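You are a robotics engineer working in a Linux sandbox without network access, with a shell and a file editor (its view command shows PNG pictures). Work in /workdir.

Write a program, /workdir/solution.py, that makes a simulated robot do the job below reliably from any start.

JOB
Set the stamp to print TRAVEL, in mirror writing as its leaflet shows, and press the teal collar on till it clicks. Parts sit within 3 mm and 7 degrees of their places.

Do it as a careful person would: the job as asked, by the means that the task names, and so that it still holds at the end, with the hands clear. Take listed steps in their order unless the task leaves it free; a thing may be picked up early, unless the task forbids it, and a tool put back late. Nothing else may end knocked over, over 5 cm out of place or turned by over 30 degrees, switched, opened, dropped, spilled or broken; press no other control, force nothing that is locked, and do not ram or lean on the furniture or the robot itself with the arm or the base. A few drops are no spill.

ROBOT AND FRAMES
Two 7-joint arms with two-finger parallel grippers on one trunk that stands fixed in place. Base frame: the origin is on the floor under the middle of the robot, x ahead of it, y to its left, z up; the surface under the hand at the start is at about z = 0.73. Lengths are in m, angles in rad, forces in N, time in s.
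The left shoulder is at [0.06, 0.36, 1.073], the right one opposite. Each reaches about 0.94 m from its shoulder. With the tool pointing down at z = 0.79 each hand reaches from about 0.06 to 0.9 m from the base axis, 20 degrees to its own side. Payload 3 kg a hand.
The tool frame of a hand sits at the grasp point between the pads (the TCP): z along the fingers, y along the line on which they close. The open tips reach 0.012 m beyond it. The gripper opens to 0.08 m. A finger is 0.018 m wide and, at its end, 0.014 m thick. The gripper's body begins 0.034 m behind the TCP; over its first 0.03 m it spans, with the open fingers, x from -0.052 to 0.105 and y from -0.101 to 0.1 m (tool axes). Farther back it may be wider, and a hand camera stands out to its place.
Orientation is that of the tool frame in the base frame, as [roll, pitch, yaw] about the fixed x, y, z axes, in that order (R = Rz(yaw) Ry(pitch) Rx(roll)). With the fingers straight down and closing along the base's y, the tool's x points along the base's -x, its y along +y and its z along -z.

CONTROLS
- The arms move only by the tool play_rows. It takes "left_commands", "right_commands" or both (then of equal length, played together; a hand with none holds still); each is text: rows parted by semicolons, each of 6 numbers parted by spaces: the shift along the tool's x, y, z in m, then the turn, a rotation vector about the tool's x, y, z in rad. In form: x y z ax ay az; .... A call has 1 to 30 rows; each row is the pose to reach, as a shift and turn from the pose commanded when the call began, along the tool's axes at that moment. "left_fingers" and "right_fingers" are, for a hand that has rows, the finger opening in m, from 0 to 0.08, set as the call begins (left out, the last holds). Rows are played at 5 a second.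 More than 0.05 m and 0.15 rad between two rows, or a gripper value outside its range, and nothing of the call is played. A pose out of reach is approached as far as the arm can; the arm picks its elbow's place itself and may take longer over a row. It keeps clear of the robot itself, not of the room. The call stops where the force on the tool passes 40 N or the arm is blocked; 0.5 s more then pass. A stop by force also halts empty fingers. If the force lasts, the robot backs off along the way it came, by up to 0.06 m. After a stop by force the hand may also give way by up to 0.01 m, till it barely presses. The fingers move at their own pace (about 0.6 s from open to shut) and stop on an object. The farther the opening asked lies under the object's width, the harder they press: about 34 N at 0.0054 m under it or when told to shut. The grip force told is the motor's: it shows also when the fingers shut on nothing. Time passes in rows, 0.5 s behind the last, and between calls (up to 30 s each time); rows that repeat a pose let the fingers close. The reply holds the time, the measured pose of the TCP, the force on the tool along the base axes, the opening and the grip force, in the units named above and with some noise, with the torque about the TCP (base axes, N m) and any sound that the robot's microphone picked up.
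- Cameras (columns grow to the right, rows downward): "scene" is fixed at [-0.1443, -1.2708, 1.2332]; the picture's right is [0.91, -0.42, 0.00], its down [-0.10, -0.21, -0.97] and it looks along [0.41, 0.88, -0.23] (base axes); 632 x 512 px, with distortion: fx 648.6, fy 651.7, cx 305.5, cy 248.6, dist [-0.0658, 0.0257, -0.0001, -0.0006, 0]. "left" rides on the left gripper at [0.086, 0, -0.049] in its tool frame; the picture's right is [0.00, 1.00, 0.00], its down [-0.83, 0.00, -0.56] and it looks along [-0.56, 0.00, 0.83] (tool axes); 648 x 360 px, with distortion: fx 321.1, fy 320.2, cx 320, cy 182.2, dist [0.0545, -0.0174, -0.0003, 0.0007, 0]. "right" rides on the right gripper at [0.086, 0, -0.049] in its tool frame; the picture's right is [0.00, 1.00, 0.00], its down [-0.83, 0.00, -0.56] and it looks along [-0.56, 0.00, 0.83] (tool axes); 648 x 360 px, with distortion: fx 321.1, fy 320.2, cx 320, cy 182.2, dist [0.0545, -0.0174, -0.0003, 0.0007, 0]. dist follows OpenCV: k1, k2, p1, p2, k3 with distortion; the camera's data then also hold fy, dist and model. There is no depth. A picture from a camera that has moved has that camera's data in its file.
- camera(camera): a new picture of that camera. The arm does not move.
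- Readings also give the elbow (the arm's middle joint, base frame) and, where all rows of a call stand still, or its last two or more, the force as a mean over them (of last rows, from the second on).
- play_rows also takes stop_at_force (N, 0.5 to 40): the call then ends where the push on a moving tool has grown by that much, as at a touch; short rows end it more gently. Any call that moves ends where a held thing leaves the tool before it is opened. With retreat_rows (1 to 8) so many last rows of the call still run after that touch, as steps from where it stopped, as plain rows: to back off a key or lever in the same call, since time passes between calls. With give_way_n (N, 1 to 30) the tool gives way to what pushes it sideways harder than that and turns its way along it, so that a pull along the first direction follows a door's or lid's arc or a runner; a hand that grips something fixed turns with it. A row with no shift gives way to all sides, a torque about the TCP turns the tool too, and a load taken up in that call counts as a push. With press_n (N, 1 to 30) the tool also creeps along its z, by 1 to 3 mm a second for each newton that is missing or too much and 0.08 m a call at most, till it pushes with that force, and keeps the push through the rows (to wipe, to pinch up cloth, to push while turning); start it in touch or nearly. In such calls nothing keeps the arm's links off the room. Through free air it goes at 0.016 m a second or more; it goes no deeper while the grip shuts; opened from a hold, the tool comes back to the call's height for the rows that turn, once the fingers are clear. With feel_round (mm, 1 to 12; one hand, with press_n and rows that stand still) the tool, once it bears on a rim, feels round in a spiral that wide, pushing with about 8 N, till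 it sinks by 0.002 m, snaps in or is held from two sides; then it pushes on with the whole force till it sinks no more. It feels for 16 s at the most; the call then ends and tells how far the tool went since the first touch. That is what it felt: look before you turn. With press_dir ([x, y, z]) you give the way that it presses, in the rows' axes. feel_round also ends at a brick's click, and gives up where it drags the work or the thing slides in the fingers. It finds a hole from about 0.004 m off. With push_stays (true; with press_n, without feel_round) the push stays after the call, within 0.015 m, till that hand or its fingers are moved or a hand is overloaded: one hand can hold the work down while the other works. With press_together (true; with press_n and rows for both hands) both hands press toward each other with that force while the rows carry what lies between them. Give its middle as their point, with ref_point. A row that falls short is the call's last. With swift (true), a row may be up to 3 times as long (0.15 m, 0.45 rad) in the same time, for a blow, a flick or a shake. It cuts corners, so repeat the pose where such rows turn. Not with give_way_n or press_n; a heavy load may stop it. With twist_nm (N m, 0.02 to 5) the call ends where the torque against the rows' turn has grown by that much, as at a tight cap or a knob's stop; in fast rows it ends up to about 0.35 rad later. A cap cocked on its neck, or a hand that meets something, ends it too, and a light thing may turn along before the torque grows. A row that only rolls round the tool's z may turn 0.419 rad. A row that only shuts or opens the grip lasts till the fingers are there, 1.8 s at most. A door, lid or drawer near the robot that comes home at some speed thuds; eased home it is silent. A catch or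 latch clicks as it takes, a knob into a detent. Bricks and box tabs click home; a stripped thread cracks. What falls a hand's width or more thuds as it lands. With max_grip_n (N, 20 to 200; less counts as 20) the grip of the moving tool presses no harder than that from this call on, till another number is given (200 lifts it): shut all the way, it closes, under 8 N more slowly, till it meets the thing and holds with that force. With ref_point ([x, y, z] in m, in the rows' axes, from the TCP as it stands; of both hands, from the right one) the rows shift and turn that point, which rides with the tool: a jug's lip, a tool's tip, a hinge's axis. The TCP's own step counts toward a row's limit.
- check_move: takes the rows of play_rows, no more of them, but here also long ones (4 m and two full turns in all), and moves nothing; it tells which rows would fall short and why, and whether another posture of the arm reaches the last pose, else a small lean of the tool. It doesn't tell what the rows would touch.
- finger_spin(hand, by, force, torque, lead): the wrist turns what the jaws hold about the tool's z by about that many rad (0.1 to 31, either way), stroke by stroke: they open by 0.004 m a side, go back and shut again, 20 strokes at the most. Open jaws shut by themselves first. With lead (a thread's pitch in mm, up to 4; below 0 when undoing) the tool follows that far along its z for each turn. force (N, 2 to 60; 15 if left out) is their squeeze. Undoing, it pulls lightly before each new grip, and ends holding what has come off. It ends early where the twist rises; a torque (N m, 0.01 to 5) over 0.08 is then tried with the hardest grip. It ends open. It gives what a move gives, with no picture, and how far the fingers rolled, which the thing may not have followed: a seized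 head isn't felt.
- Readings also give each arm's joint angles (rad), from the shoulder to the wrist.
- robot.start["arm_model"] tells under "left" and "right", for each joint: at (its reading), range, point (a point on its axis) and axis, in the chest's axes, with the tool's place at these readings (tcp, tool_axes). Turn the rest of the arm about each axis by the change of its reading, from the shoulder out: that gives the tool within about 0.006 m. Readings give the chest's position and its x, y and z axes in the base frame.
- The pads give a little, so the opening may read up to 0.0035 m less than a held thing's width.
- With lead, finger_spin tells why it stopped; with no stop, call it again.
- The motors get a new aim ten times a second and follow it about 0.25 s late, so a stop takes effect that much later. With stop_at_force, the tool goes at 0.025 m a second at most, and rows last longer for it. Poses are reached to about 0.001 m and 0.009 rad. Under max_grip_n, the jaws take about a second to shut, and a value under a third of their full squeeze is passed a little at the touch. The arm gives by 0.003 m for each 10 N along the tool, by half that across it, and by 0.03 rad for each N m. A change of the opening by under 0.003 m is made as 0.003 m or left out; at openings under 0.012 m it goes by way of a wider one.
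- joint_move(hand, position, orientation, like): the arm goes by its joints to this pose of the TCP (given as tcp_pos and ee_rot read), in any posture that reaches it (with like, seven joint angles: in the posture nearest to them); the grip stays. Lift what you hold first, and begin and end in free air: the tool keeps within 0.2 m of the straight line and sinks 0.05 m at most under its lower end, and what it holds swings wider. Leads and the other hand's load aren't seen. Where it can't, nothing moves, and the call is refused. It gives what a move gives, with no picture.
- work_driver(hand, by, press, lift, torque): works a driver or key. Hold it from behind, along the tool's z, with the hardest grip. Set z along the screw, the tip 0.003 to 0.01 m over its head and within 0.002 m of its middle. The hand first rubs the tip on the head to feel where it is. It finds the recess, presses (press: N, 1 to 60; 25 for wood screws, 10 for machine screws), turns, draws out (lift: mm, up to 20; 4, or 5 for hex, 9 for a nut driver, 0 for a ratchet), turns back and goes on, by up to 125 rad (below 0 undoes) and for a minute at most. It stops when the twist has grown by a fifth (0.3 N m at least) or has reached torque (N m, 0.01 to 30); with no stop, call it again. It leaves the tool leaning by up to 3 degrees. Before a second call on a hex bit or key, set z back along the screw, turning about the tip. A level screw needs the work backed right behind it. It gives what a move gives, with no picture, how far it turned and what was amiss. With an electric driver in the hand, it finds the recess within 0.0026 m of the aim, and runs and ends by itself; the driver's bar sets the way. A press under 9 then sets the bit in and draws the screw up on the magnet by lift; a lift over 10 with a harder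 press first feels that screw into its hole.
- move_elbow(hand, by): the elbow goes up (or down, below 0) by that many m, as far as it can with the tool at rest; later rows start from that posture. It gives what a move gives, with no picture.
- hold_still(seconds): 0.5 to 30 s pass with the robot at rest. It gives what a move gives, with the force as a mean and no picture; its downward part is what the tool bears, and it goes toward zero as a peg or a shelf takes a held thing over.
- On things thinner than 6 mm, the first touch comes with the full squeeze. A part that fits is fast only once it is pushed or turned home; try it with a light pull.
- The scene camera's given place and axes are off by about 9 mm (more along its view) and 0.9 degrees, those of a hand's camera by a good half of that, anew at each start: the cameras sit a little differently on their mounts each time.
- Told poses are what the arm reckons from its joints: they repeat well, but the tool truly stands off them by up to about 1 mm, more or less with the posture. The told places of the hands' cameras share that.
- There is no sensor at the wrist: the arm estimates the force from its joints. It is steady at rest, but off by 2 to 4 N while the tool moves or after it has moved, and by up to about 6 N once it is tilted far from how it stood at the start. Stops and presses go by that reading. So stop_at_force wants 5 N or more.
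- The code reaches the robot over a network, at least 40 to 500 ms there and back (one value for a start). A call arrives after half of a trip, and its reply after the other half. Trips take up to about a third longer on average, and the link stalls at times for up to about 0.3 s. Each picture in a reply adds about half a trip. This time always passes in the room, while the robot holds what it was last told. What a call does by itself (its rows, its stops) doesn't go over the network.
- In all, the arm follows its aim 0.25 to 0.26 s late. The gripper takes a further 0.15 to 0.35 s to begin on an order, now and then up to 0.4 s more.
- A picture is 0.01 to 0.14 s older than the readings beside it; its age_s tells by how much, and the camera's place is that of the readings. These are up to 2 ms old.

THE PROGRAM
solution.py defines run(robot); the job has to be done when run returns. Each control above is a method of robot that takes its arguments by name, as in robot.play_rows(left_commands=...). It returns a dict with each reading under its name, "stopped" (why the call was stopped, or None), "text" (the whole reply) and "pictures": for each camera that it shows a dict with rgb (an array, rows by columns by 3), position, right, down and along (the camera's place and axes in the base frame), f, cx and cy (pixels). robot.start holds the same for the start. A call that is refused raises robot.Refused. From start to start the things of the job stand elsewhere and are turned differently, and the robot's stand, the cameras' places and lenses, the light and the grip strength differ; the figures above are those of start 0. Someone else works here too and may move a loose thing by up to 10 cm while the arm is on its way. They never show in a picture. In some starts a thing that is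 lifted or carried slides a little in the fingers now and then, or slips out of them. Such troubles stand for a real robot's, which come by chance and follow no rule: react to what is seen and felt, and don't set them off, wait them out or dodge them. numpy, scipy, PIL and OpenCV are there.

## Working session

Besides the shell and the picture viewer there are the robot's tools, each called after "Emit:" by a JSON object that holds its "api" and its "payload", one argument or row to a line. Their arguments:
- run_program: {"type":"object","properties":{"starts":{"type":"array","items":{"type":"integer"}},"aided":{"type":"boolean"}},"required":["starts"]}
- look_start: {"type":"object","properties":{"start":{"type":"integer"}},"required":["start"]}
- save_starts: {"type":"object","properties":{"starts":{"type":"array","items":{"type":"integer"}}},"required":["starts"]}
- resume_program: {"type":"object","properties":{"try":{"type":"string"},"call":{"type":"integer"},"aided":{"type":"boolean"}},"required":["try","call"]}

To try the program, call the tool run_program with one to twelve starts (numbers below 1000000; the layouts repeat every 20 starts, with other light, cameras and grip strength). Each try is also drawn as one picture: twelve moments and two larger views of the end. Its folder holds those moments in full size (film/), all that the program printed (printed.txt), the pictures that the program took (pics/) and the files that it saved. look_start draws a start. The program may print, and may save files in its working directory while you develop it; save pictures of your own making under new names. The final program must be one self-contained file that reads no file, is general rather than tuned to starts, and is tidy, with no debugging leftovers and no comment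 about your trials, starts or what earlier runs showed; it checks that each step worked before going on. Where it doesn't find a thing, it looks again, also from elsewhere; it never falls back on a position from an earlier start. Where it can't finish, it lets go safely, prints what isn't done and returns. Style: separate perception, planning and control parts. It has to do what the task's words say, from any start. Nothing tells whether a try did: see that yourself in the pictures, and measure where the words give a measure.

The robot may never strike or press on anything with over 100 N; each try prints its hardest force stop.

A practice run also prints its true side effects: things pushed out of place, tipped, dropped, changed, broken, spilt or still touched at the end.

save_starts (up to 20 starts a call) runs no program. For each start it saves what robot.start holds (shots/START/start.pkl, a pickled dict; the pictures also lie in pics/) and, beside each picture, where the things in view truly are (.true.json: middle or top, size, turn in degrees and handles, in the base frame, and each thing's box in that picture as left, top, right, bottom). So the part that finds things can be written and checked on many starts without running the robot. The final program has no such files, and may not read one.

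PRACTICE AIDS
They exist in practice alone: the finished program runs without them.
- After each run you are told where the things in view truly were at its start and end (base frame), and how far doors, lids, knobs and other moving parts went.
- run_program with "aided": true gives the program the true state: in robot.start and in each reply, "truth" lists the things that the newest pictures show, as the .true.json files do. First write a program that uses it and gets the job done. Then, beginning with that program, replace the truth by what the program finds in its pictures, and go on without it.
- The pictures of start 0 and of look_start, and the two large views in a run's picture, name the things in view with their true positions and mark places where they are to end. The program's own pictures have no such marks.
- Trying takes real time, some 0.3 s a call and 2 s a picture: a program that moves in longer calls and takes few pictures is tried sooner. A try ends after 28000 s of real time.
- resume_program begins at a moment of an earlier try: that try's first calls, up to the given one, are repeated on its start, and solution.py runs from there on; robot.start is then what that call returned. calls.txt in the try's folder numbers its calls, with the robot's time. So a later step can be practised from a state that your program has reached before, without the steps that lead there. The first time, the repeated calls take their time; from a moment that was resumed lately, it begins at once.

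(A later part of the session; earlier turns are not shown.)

View /workdir/tmp/a.png

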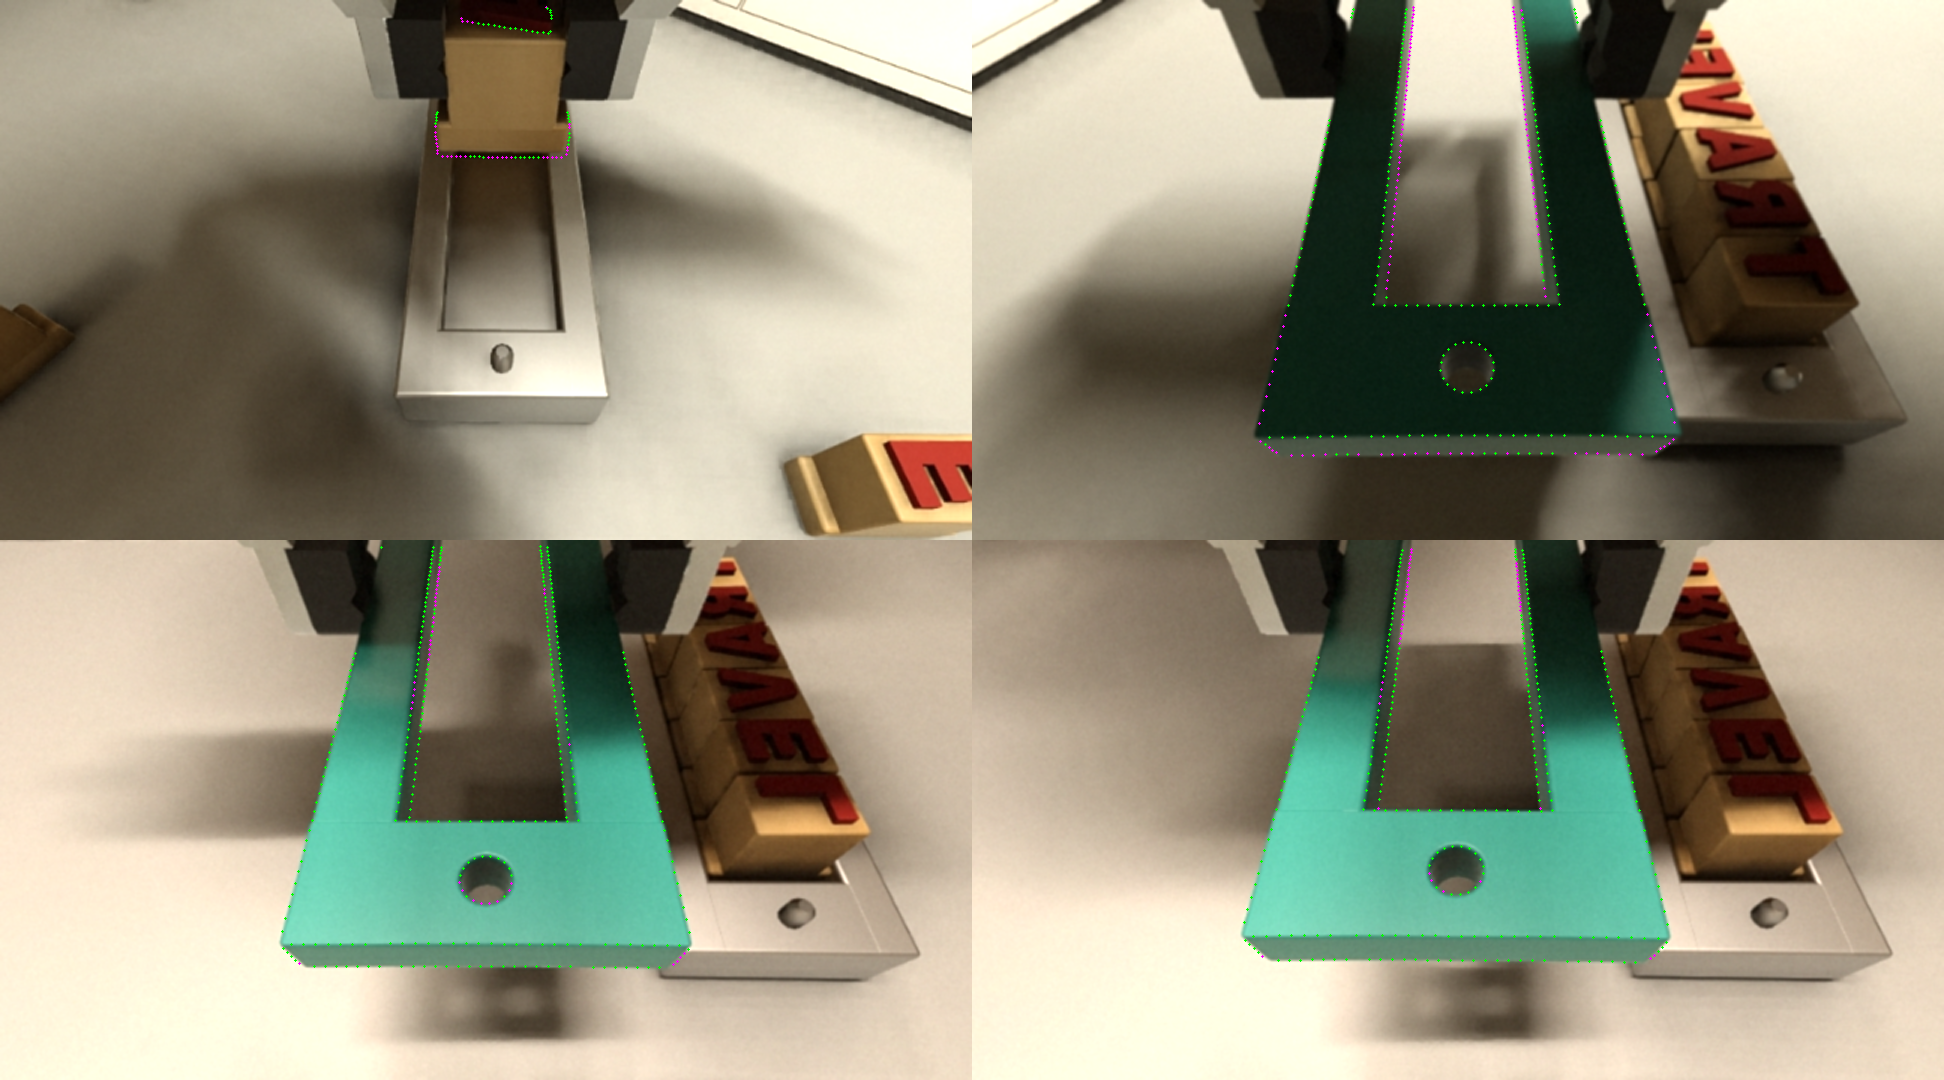

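View /workdir/tmp/b.png

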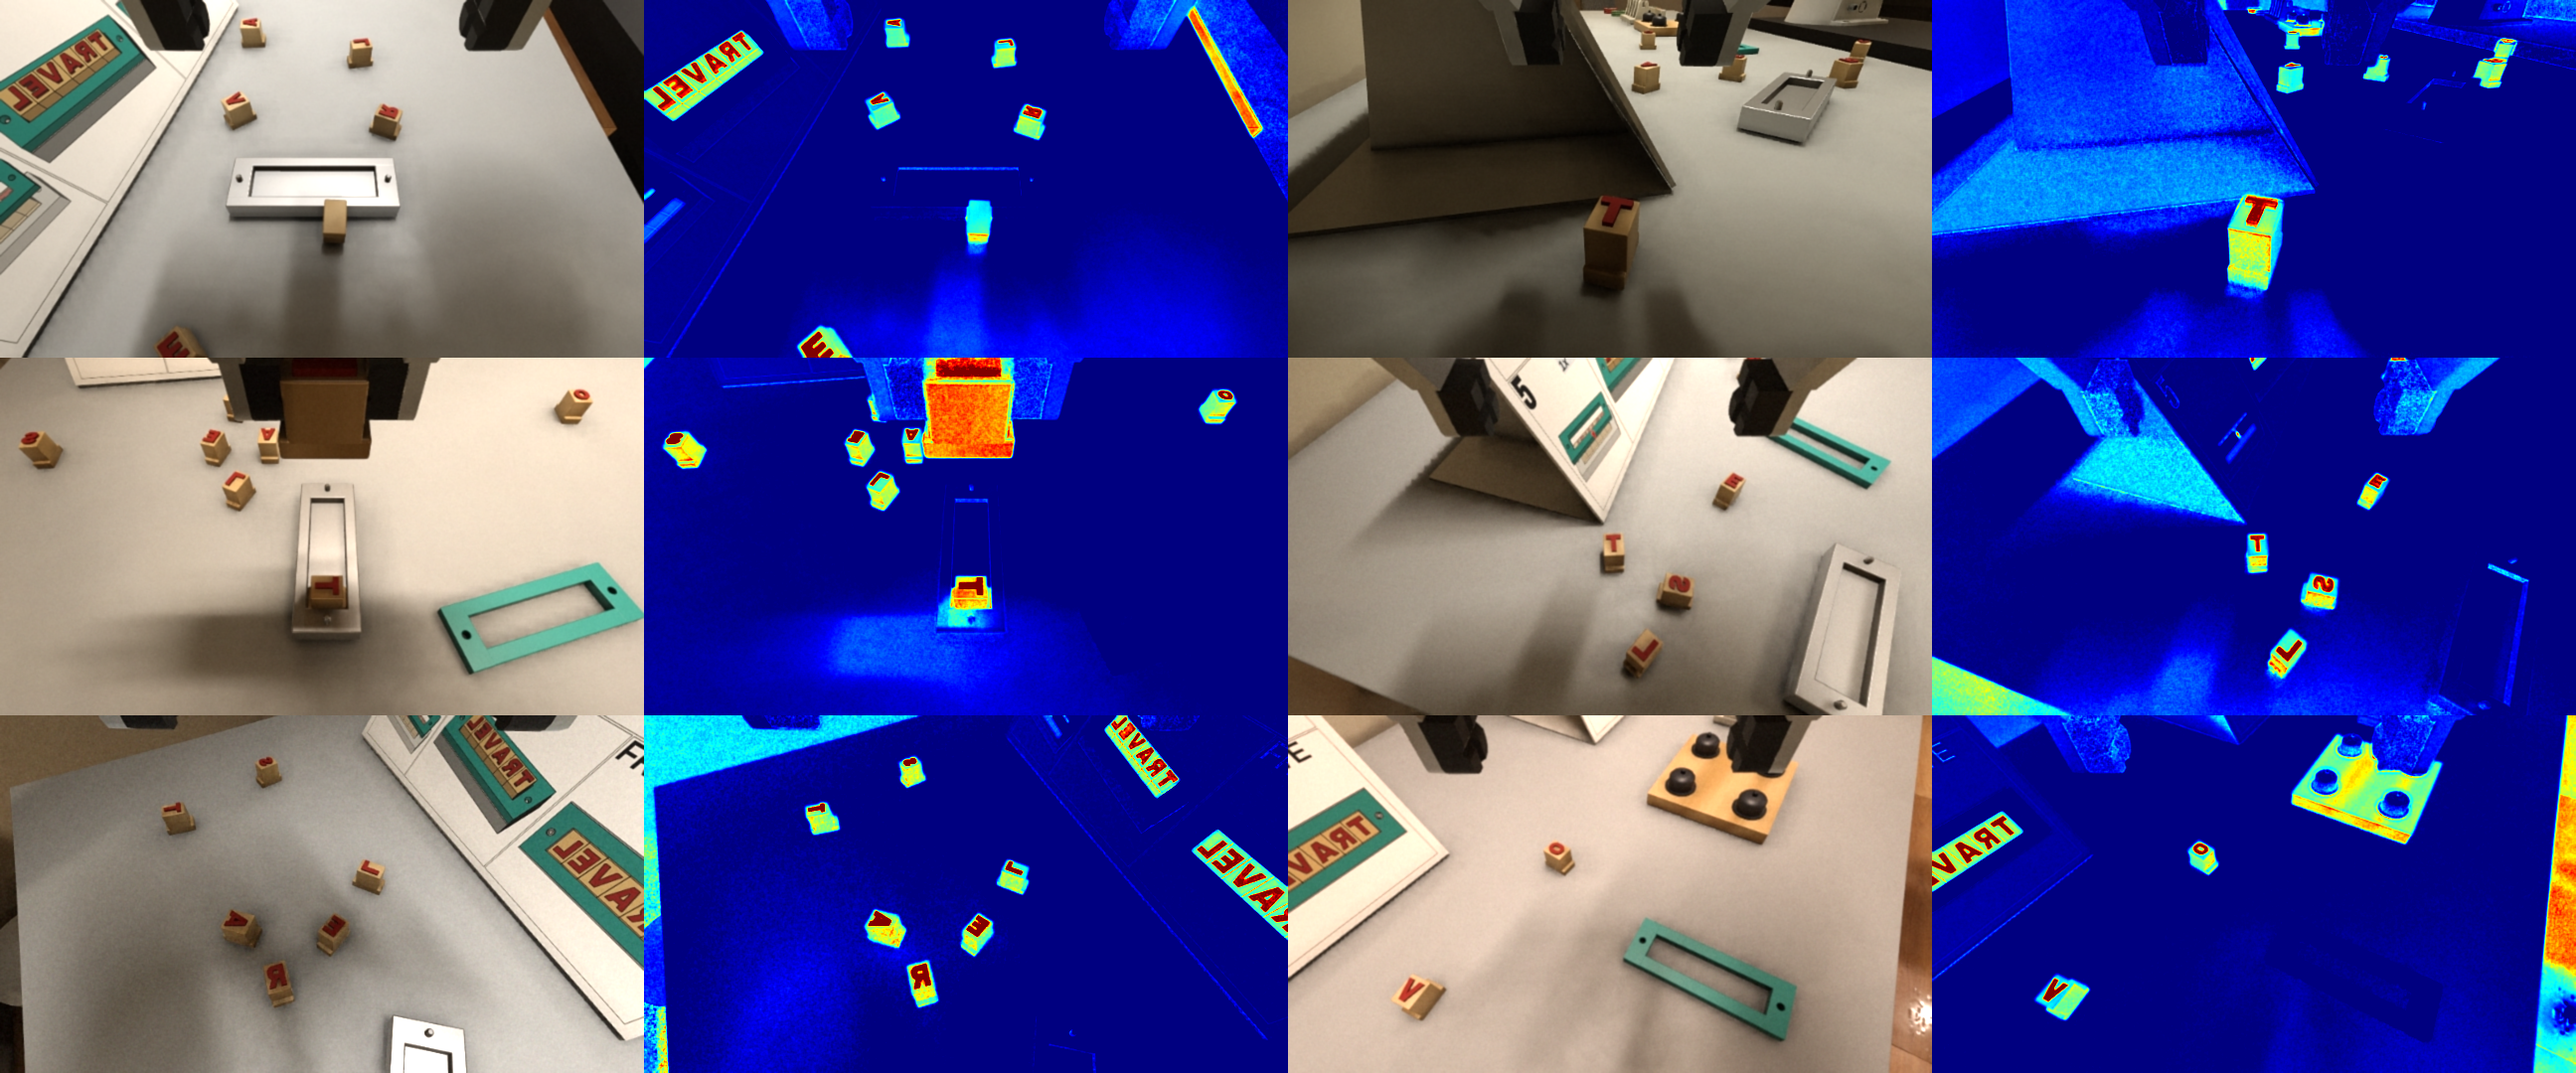

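```bash
cd /workdir && wc -l src/*.py && cat src/a_geom.py src/b_shapes.py src/c_view.py
```

```text
   84 src/a_geom.py
  196 src/b_shapes.py
  249 src/c_view.py
  263 src/d_find.py
  127 src/e_scene.py
  248 src/f_plan.py
  112 src/g_arm.py
   21 src/glyphs.py
  334 src/h_job.py
 1634 total
import functools
import itertools
import math
import re

import cv2
import numpy as np
from scipy.optimize import least_squares, minimize
from scipy.spatial.transform import Rotation

MM = 0.001
DEG = math.pi / 180


# ======================================================================
# Geometry
# ======================================================================

def pose(position=(0, 0, 0), rotation=None):
    """A 4 x 4 rigid transform."""
    result = np.eye(4)
    result[:3, 3] = position
    if rotation is not None:
        result[:3, :3] = rotation
    return result


def turn(vector):
    """The transform that turns by a rotation vector."""
    return pose(rotation=Rotation.from_rotvec(np.array(vector, float)).as_matrix())


def upright(x, y, z, yaw):
    return pose((x, y, z)) @ turn((0, 0, yaw))


def from_twist(twist):
    return pose(twist[:3]) @ turn(twist[3:])


def to_twist(transform):
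    return np.r_[transform[:3, 3], Rotation.from_matrix(transform[:3, :3]).as_rotvec()]


def inverse(transform):
    back = transform[:3, :3].T
    return pose(-back @ transform[:3, 3], back)


def carry(transform, points):
    return np.asarray(points, float) @ transform[:3, :3].T + transform[:3, 3]


def yaw_of(transform):
    return math.atan2(transform[1, 0], transform[0, 0])


def tilt_of(transform):
    return math.acos(min(1.0, max(-1.0, transform[2, 2])))


def wrap(angle, period=2 * math.pi):
    return (angle + period / 2) % period - period / 2


def unit(vectors):
    return vectors / np.maximum(np.linalg.norm(vectors, axis=-1, keepdims=True), 1e-12)


def apart(first, second):
    """The level distance between two poses."""
    return float(np.linalg.norm(first[:2, 3] - second[:2, 3]))


def raised(transform, height):
    return pose((0, 0, height)) @ transform


def levelled(transform, height):
    return upright(*transform[:2, 3], height, yaw_of(transform))


def angle_between(first, second):
    return float(np.linalg.norm(to_twist(inverse(first) @ second)[3:]))


# ======================================================================
# What the parts look like (figures in mm)
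# ======================================================================

NOTHING, METAL, WOOD, RED, TEAL, FINGER = range(6)

WORD = "TRAVEL"
TABLE_Z = 0.73

HOLDER_SIZE = (135.2, 47.3, 19.7)
SOLE_HEIGHT = 2.0
POCKET_SIZE = (102.3, 29.4, 8.0)
PIN_X, PIN_RADIUS, PIN_TOP = 60.0, 2.5, 27.0
COLLAR_SIZE = (135.9, 45.8, 8.3)
WINDOW_SIZE = (103.3, 24.0)
HOLE_RADIUS = 3.2
FOOT_DEPTH, FOOT_HEIGHT = 27.6, 7.0
BODY_DEPTH, BODY_HEIGHT = 21.6, 25.5
BLOCK_HEIGHT = 27.8
SIDE_BEVEL = 0.35
BLOCK_WIDTH = {"T": 16.5, "R": 16.0, "A": 17.7, "V": 17.4, "E": 14.9, "L": 14.7, "O": 17.6, "S": 15.6}

LEAFLET_SIZE, LEAFLET_LEAN = (420.0, 306.0), 30 * DEG

# The leaflet's teal drawings: corners to the right of and up from the middle of its lower edge.
LEAFLET_DRAWINGS = (((-191, 91), (-107, 80), (-111, 56), (-195, 67)),
                    ((-86, 109), (42, 92), (35, 54), (-92, 71)),
                    ((58, 93), (193, 92), (193, 47), (57, 48)))

#GLYPHS

GLYPH_CELL, GLYPH_SPAN = 0.1, 16.0


def draw_glyph(outlines):
    """The letter as a square mask that reaches GLYPH_SPAN to each side."""
    size = int(round(2 * GLYPH_SPAN / GLYPH_CELL)) + 1
    mask = np.zeros((size, size), np.uint8)
    corners = [np.round((np.reshape(line, (-1, 2)) + GLYPH_SPAN) / GLYPH_CELL).astype(np.int32)
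               for line in outlines]
    cv2.fillPoly(mask, corners, 1)
    return mask


def along_outline(corners, height, spacing):
    """Points and directions spread along a closed level outline."""
    corners = np.reshape(corners, (-1, 2))
    sides = np.roll(corners, -1, axis=0) - corners
    lengths = np.linalg.norm(sides, axis=1)
    starts = np.cumsum(lengths) - lengths
    places = np.arange(spacing / 2, lengths.sum(), spacing)
    side = np.searchsorted(starts, places) - 1
    directions = unit(sides)[side]
    points = corners[side] + directions * (places - starts[side])[:, None]
    return np.c_[points, np.full(len(points), height)], np.c_[directions, np.zeros(len(points))]


def circle(x, radius):
    angles = np.linspace(0, 2 * math.pi, 24, endpoint=False)
    return np.c_[x + radius * np.cos(angles), radius * np.sin(angles)]


class Shape:
    """A solid made of boxes (x0, x1, y0, y1, z0, z1), with points along its edges."""

    def __init__(self, material, boxes, spacing=None, studs=(), lines=(), glyph=None):
        self.material = material
        boxes = np.array(boxes, float).reshape(-1, 3, 2)
        solids = np.concatenate([boxes, np.array(studs, float).reshape(-1, 3, 2)]) * MM
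        self.low, self.high = solids[:, :, 0], solids[:, :, 1]
        self.middle = (self.low.min(0) + self.high.max(0)) / 2
        self.radius = np.linalg.norm(self.high.max(0) - self.middle) + 2 * MM
        self.glyph = None if glyph is None else draw_glyph(glyph)
        if spacing:
            edges = [self._box_edges(boxes, spacing), *lines]
            for outline, height in itertools.product(glyph or (), (BODY_HEIGHT, BLOCK_HEIGHT)):
                edges.append(along_outline(outline, height, spacing))
            self.points = np.concatenate([points for points, _ in edges]) * MM
            self.directions = np.concatenate([directions for _, directions in edges])

    @staticmethod
    def _box_edges(boxes, spacing):
        """Points on those edges of the boxes that are also edges of their union."""
        found = {}
        for box, axis in itertools.product(boxes, range(3)):
            across = [other for other in range(3) if other != axis]
            count = max(1, int((box[axis, 1] - box[axis, 0]) / spacing))
            for place, corner in itertools.product(np.linspace(*box[axis], count + 2)[1:-1],
                                                   itertools.product(*box[across])):
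                point = np.zeros(3)
                point[axis], point[across] = place, corner
                probes = np.tile(point, (4, 1))
                probes[:, across] += 0.05 * np.array([(1, 1), (1, -1), (-1, 1), (-1, -1)])
                inside = ((probes[:, None] > boxes[:, :, 0]) & (probes[:, None] < boxes[:, :, 1])).all(2).any(1)
                if inside.sum() % 2:
                    found[tuple(point.round(2))] = np.eye(3)[axis]
        return np.array(list(found)), np.array(list(found.values()))

    def distance(self, points):
        """How near points (in the shape's frame) come to it."""
        gaps = np.maximum(self.low - points[:, None], points[:, None] - self.high)
        return float(np.linalg.norm(np.maximum(gaps, 0), axis=2).min())

    def cast(self, origin, rays):
        """How far rays (in the shape's frame) go till they meet it, and what they meet."""
        rays = np.where(np.abs(rays) < 1e-9, 1e-9, rays)
        first = (self.low - origin) / rays[:, None]
        second = (self.high - origin) / rays[:, None]
        enter, leave = np.minimum(first, second).max(2), np.maximum(first, second).min(2)
        distance = np.where((enter < leave) & (enter > 0), enter, np.inf).min(1)
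        material = np.full(len(rays), self.material)
        if self.glyph is not None:
            for height in np.linspace(BODY_HEIGHT, BLOCK_HEIGHT, 6) * MM:
                reach = (height - origin[2]) / rays[:, 2]
                cells = ((origin[:2] + rays[:, :2] * reach[:, None]) / MM + GLYPH_SPAN) / GLYPH_CELL
                cells = np.clip(np.round(cells), 0, len(self.glyph) - 1).astype(int)
                hit = (self.glyph[cells[:, 1], cells[:, 0]] > 0) & (reach > 0) & (reach < distance + 1e-6)
                distance[hit], material[hit] = reach[hit], RED
        return distance, material


def frame_boxes(outer, inner, bottom, top):
    x, y, inner_x, inner_y = outer[0] / 2, outer[1] / 2, inner[0] / 2, inner[1] / 2
    return [(-x, x, inner_y, y, bottom, top), (-x, x, -y, -inner_y, bottom, top),
            (inner_x, x, -inner_y, inner_y, bottom, top), (-x, -inner_x, -inner_y, inner_y, bottom, top)]


def centred_box(length, depth, bottom, top, x=0.0):
    return (x - length / 2, x + length / 2, -depth / 2, depth / 2, bottom, top)


def block_shape(letter):
    width = BLOCK_WIDTH[letter]
    boxes = [centred_box(width, FOOT_DEPTH, 0, FOOT_HEIGHT), centred_box(width, BODY_DEPTH, FOOT_HEIGHT, BODY_HEIGHT)]
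    return Shape(WOOD, boxes, spacing=1.0, glyph=GLYPHS.get(letter))


@functools.lru_cache(maxsize=64)
def fingers_shape(opening):
    """The fingers in the tool's frame, a little larger than they are."""
    gap = opening / MM / 2 - 0.5
    boxes = [(-9.5, 9.5, gap, gap + 18, -11, 12.5), (-12, 12, gap + 4, gap + 55, -40, -2)]
    return Shape(FINGER, boxes + [(x0, x1, -y1, -y0, z0, z1) for x0, x1, y0, y1, z0, z1 in boxes])


POCKET_FLOOR = HOLDER_SIZE[2] - POCKET_SIZE[2]
HOLDER = Shape(METAL, frame_boxes(HOLDER_SIZE, POCKET_SIZE, SOLE_HEIGHT, HOLDER_SIZE[2])
               + [centred_box(*POCKET_SIZE[:2], SOLE_HEIGHT, POCKET_FLOOR)], spacing=2.0,
               studs=[centred_box(2 * PIN_RADIUS, 2 * PIN_RADIUS, HOLDER_SIZE[2], PIN_TOP, x)
                      for x in (-PIN_X, PIN_X)])
COLLAR = Shape(TEAL, frame_boxes(COLLAR_SIZE, WINDOW_SIZE, 0, COLLAR_SIZE[2]), spacing=1.5,
               lines=[along_outline(circle(x, HOLE_RADIUS), COLLAR_SIZE[2], 1.0) for x in (-PIN_X, PIN_X)])
BLOCKS = {letter: block_shape(letter) for letter in BLOCK_WIDTH}


def slot_places():
    """Where along the holder each block belongs, packed from the first letter's end, and the room left over."""
    places, face = {}, POCKET_SIZE[0] / 2
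    for letter in WORD:
        width = BLOCK_WIDTH[letter] + SIDE_BEVEL
        places[letter] = face - width / 2
        face -= width
    spare = face + POCKET_SIZE[0] / 2
    places[WORD[-1]] -= spare / 2
    return places, spare


SLOT_X, SPARE_ROOM = slot_places()
SEATS = {letter: pose((x * MM, 0, POCKET_FLOOR * MM)) for letter, x in SLOT_X.items()}
SEATS["collar"] = pose((0, 0, HOLDER_SIZE[2] * MM))

ON_TABLE = np.array([5 * MM, 5 * MM, 0.3 * MM, 0.002, 0.002, 0.2])
NEARLY_KNOWN = np.array([0.5 * MM, 0.5 * MM, 0.3 * MM, 0.002, 0.002, 0.01])


class Body:
    """A shape at a pose in the base frame; `play` is how far off that may be, along and about its axes."""

    def __init__(self, name, shape, place, play=ON_TABLE):
        self.name, self.shape, self.pose, self.play = name, shape, place, play

    @property
    def middle(self):
        return carry(self.pose, self.shape.middle)

    @property
    def outline(self):
        return carry(self.pose, self.shape.points[::3])

    def moved(self, place, play=ON_TABLE):
        return Body(self.name, self.shape, place, play)

    def distance(self, points):
        return self.shape.distance(carry(inverse(self.pose), points))


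# ======================================================================
# Perception: pictures, and fitting shapes to their edges
# ======================================================================

class Eye:
    """A hand camera; `correction` leads from its told pose to its true one."""

    def __init__(self):
        self.correction = np.eye(4)


def camera_pose(picture):
    axes = np.column_stack([picture["right"], picture["down"], picture["along"]])
    return pose(picture["position"], Rotation.from_matrix(axes).as_matrix())


def sample(image, pixels):
    """Bilinear samples of an image at a grid of (column, row) places."""
    pixels = np.asarray(pixels, np.float32)
    return cv2.remap(image, pixels[..., 0], pixels[..., 1], cv2.INTER_LINEAR, borderMode=cv2.BORDER_REPLICATE)


def tint(colours, material):
    """How strongly colours lean toward that of a material, whatever their brightness."""
    red, green, blue = np.moveaxis(np.log(colours + 6.0), -1, 0)
    if material == RED:
        return red - green
    if material == WOOD:
        return red - blue
    return green - red


class View:
    """One picture of a hand camera, with the tool's pose and opening as it was taken."""

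    def __init__(self, picture, eye, tool, opening):
        self.eye, self.tool, self.told = eye, tool, camera_pose(picture)
        self.fingers = Body("fingers", fingers_shape(opening), tool)
        self.focal = np.array([picture["f"], picture.get("fy", picture["f"])], float)
        self.centre = np.array([picture["cx"], picture["cy"]], float)
        self.distortion = np.array(picture.get("dist", np.zeros(5)), float)
        self.colours = cv2.GaussianBlur(np.asarray(picture["rgb"], np.float32), (0, 0), 0.6)
        self.size = np.array(self.colours.shape[1::-1])
        red, green, blue = np.moveaxis(np.log(self.colours + 10), -1, 0)
        self.redness, self.woodiness, self.tealness = red - 2 * green + blue, red - blue, green - red

    @property
    def pose(self):
        return self.told @ self.eye.correction

    @property
    def origin(self):
        return self.pose[:3, 3]

    def project(self, points):
        """Pixels of base-frame points; those far out of view come out as (-1000, -1000)."""
        local = carry(inverse(self.pose), points)
        depth = np.maximum(local[..., 2], 1e-6)
        x, y = local[..., 0] / depth, local[..., 1] / depth
        wide = x * x + y * y > 2.2
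        x, y = np.where(wide, 0, x), np.where(wide, 0, y)
        k1, k2, p1, p2, k3 = self.distortion
        r2 = x * x + y * y
        radial = 1 + r2 * (k1 + r2 * (k2 + r2 * k3))
        bent = np.stack([x * radial + 2 * p1 * x * y + p2 * (r2 + 2 * x * x),
                         y * radial + p1 * (r2 + 2 * y * y) + 2 * p2 * x * y], axis=-1)
        return np.where(wide[..., None], -1000.0, bent * self.focal + self.centre)

    def rays(self, pixels):
        """Unit base-frame directions through pixels."""
        matrix = np.array([[self.focal[0], 0, self.centre[0]], [0, self.focal[1], self.centre[1]], [0, 0, 1]])
        flat = cv2.undistortPoints(np.array(pixels, float).reshape(-1, 1, 2), matrix, self.distortion)[:, 0]
        return unit(np.c_[flat, np.ones(len(flat))]) @ self.pose[:3, :3].T

    def on_level(self, pixels, height):
        """Where the rays through pixels meet a level plane."""
        rays = self.rays(pixels)
        return self.origin + rays * ((height - self.origin[2]) / np.minimum(rays[:, 2], -1e-3))[:, None]

    def within(self, pixels, margin=2.0):
        return ((pixels >= margin) & (pixels <= self.size - 1 - margin)).all(-1)

    def cast(self, rays, bodies):
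        """The distance and the material of what rays meet first among bodies and the fingers."""
        nearest, material = np.full(len(rays), np.inf), np.full(len(rays), NOTHING)
        origin = self.origin
        for body in [*bodies, self.fingers]:
            toward = body.middle - origin
            near = np.flatnonzero(toward @ toward - (rays @ toward) ** 2 < body.shape.radius ** 2)
            if len(near):
                distance, met = body.shape.cast(carry(inverse(body.pose), origin), rays[near] @ body.pose[:3, :3])
                closer = distance < nearest[near]
                nearest[near[closer]], material[near[closer]] = distance[closer], met[closer]
        return nearest, material

    def shows(self, points, bodies=(), margin=2.0):
        """Which points lie in the picture with none of the bodies and no finger before them."""
        shown = self.within(self.project(points), margin)
        toward = points[shown] - self.origin
        shown[shown] = self.cast(unit(toward), bodies)[0] > np.linalg.norm(toward, axis=-1)
        return shown


class Matches:
    """The visible edge points of one body in one view, and where the picture has those edges."""

    STEP = 0.5

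    def __init__(self, view, body, others, reach):
        """Edges are sought up to `reach` (m) from where the body's pose puts them."""
        self.view, self.body = view, body
        self.weights = np.zeros(0)
        points = carry(body.pose, body.shape.points)
        pixels = view.project(points)
        ahead = view.project(points + MM * body.shape.directions @ body.pose[:3, :3].T) - pixels
        distance = np.linalg.norm(points - view.origin, axis=1)
        scale = view.focal[0] * MM / distance
        index = np.flatnonzero(view.within(pixels, 4) & (np.linalg.norm(ahead, axis=1) > 0.25 * scale))
        if len(index) < 8:
            return
        tangents = unit(ahead[index])
        normals = np.c_[-tangents[:, 1], tangents[:, 0]]
        usable, contrast, sign = self._sides(pixels[index], normals, distance[index], [body, *others])
        if usable.sum() < 8:
            return
        index = index[usable]
        self.local, self.normals, self.contrast = body.shape.points[index], normals[usable], contrast[usable]
        self.crosswise = np.abs(body.shape.directions[index, 1]) > 0.9
        self.tolerance = np.maximum(1.0, 0.5 * scale[index])
        span = float(np.clip(reach / MM * np.median(scale[index]), 1.5, 24))
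        offsets, self.weights = self._search(pixels[index], tangents[usable], sign[usable], span)
        self.found = pixels[index] + self.normals * offsets[:, None]

    def _sides(self, pixels, normals, distance, bodies):
        """Which points show as an edge, the material that tells it, and on which side that lies."""
        steps = np.array([-1.5, -0.3, 0.3, 1.5])
        probes = pixels[:, None] + steps[None, :, None] * normals[:, None]
        met, material = (part.reshape(-1, 4) for part in self.view.cast(self.view.rays(probes), bodies))
        own = self.body.shape.material
        clear = met[:, 1:3].max(1) > distance - 0.6 * MM
        clear &= met[:, 1:3].min(1) > distance - 2.5 * MM
        clear &= (material != FINGER).all(1)
        contrast, sign = np.full(len(pixels), NOTHING), np.zeros(len(pixels))
        if own != METAL:
            covers = {WOOD: (material == WOOD) | (material == RED), RED: material == RED, TEAL: material == TEAL}
            for kind in (TEAL,) if own == TEAL else (WOOD, RED):
                for side, pattern in ((1, (True, True, False, False)), (-1, (False, False, True, True))):
                    fits = (covers[kind] == pattern).all(1)
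                    contrast[fits], sign[fits] = kind, side
        crease = np.isin(material, (NOTHING, own)).all(1) if own == METAL else (material == TEAL).all(1) & (own == TEAL)
        return clear & (crease | (contrast != NOTHING)), contrast, sign

    def _search(self, pixels, tangents, sign, span):
        """The offset of the likeliest edge across each point, and how plain it is (0 to 1)."""
        pad = 4
        count = int(math.ceil(span / self.STEP)) + 1
        offsets = np.arange(-count - pad, count + pad + 1) * self.STEP
        line = pixels[:, None] + offsets[None, :, None] * self.normals[:, None]
        width = (-2, -1, 0, 1, 2) if self.body.shape.material == METAL else (-0.7, 0, 0.7)
        colours = np.mean([sample(self.view.colours, line + shift * tangents[:, None]) for shift in width], axis=0)
        before, after = colours[:, :-2 * pad], colours[:, 2 * pad:]
        slope = np.linalg.norm(colours[:, pad + 1:1 - pad] - colours[:, pad - 1:-1 - pad], axis=2)
        plain = np.minimum(slope / (np.linalg.norm(before + after, axis=2) / 2 + 30) / 0.06, 1.5)
        for kind in (WOOD, RED, TEAL):
            rows = self.contrast == kind
            change = (tint(before[rows], kind) - tint(after[rows], kind)) * sign[rows, None]
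            plain[rows] *= np.clip((change - 0.08) / 0.25, 0, 1.3)
        offsets = offsets[pad:-pad]
        peak = np.zeros(slope.shape, bool)
        peak[:, 1:-1] = (slope[:, 1:-1] >= slope[:, :-2]) & (slope[:, 1:-1] > slope[:, 2:])
        merit = peak * plain * slope ** 0.3 * np.exp(-0.5 * (offsets / span) ** 2)
        rows, best = np.arange(len(pixels)), np.clip(merit.argmax(1), 1, len(offsets) - 2)
        left, mid, right = (slope[rows, best + shift] for shift in (-1, 0, 1))
        fine = np.clip(0.5 * (left - right) / np.minimum(left - 2 * mid + right, -1e-6), -0.5, 0.5)
        weights = np.clip((plain[rows, best] - 0.15) / 0.6, 0, 1) * peak[rows, best]
        return offsets[best] + fine * self.STEP, weights

    def misses(self):
        """How far (pixels) the model's edges lie from those found."""
        return np.sum((self.view.project(carry(self.body.pose, self.local)) - self.found) * self.normals, axis=1)

    def slopes(self):
        """How the misses change with a twist of the body and with one of the camera."""
        points = carry(self.body.pose, self.local)
        pixels = self.view.project(points)
        gradient = np.stack([np.sum((self.view.project(points + step) - pixels) * self.normals, axis=1)
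                             for step in 1e-5 * np.eye(3)], axis=1) / 1e-5
        on_body, on_camera = gradient @ self.body.pose[:3, :3], gradient @ self.view.pose[:3, :3]
        seen = carry(inverse(self.view.pose), points)
        return np.c_[on_body, np.cross(self.local, on_body)], -np.c_[on_camera, np.cross(seen, on_camera)]

    def agreement(self):
        agrees = (self.weights > 0.3) & (np.abs(self.misses()) < self.tolerance)
        kinds = (agrees, agrees[self.crosswise], agrees[self.contrast == RED])
        return Agreement([(kind.sum(), len(kind)) for kind in kinds])


class Agreement:
    """How many edge points are in sight, and the share of them that the pictures bear out.

    `ends` is that share for the edges that run along a body's y and so fix its place along x,
    `letter` that for the outline of a block's letter.
    """

    def __init__(self, tally=((0, 0),) * 3):
        self.tally = np.array(tally)
        self.count = int(self.tally[0, 1])
        self.share, self.ends, self.letter = self.tally[:, 0] / np.maximum(self.tally[:, 1], 20)
        self.merit = self.share * self.ends

    def __add__(self, other):
        return Agreement(self.tally + other.tally)


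MOUNT_PLAY = np.array([5 * MM] * 3 + [0.5 * DEG] * 3)
ALIGNED_PLAY = np.array([1 * MM] * 3 + [0.0003] * 3)


def fit(bodies, views, others=(), reaches=(3, 1.5, 0.8, 0.6), eye=None):
    """Move bodies (and, if given, the eye's correction) till their edges lie on those in the views.

    Returns an Agreement for each body.
    """
    firsts, mount = [body.pose for body in bodies], eye and eye.correction
    count = 6 * len(bodies) + 6
    groups = []
    for reach in reaches:
        groups = [(number, Matches(view, body, [other for other in (*bodies, *others) if other is not body], reach * MM))
                  for view in views for number, body in enumerate(bodies)]
        groups = [(number, matches) for number, matches in groups if len(matches.weights)]
        for tolerance in (max(0.6, 1.5 * reach), max(0.6, reach), 0.6):
            stiffness = np.concatenate([body.play for body in bodies] + [ALIGNED_PLAY if eye else np.full(6, 1e-9)]) ** -2
            drift = [to_twist(inverse(first) @ body.pose) for first, body in zip(firsts, bodies)]
            drift = np.concatenate(drift + [to_twist(inverse(mount) @ eye.correction) if eye else np.zeros(6)])
            normal, pull = np.diag(stiffness), -stiffness * drift
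            for number, matches in groups:
                misses, slopes = matches.misses(), np.hstack(matches.slopes())
                weights = matches.weights / (1 + (misses / tolerance) ** 2) * 0.5
                slots = np.r_[6 * number:6 * number + 6, count - 6:count]
                normal[np.ix_(slots, slots)] += slopes.T @ (slopes * weights[:, None])
                pull[slots] -= slopes.T @ (weights * misses)
            step = np.linalg.solve(normal, pull)
            for number, body in enumerate(bodies):
                body.pose = body.pose @ from_twist(step[6 * number:6 * number + 6])
            if eye:
                eye.correction = eye.correction @ from_twist(step[-6:])
    return [sum((matches.agreement() for _, matches in groups if matches.body is body), Agreement()) for body in bodies]
```

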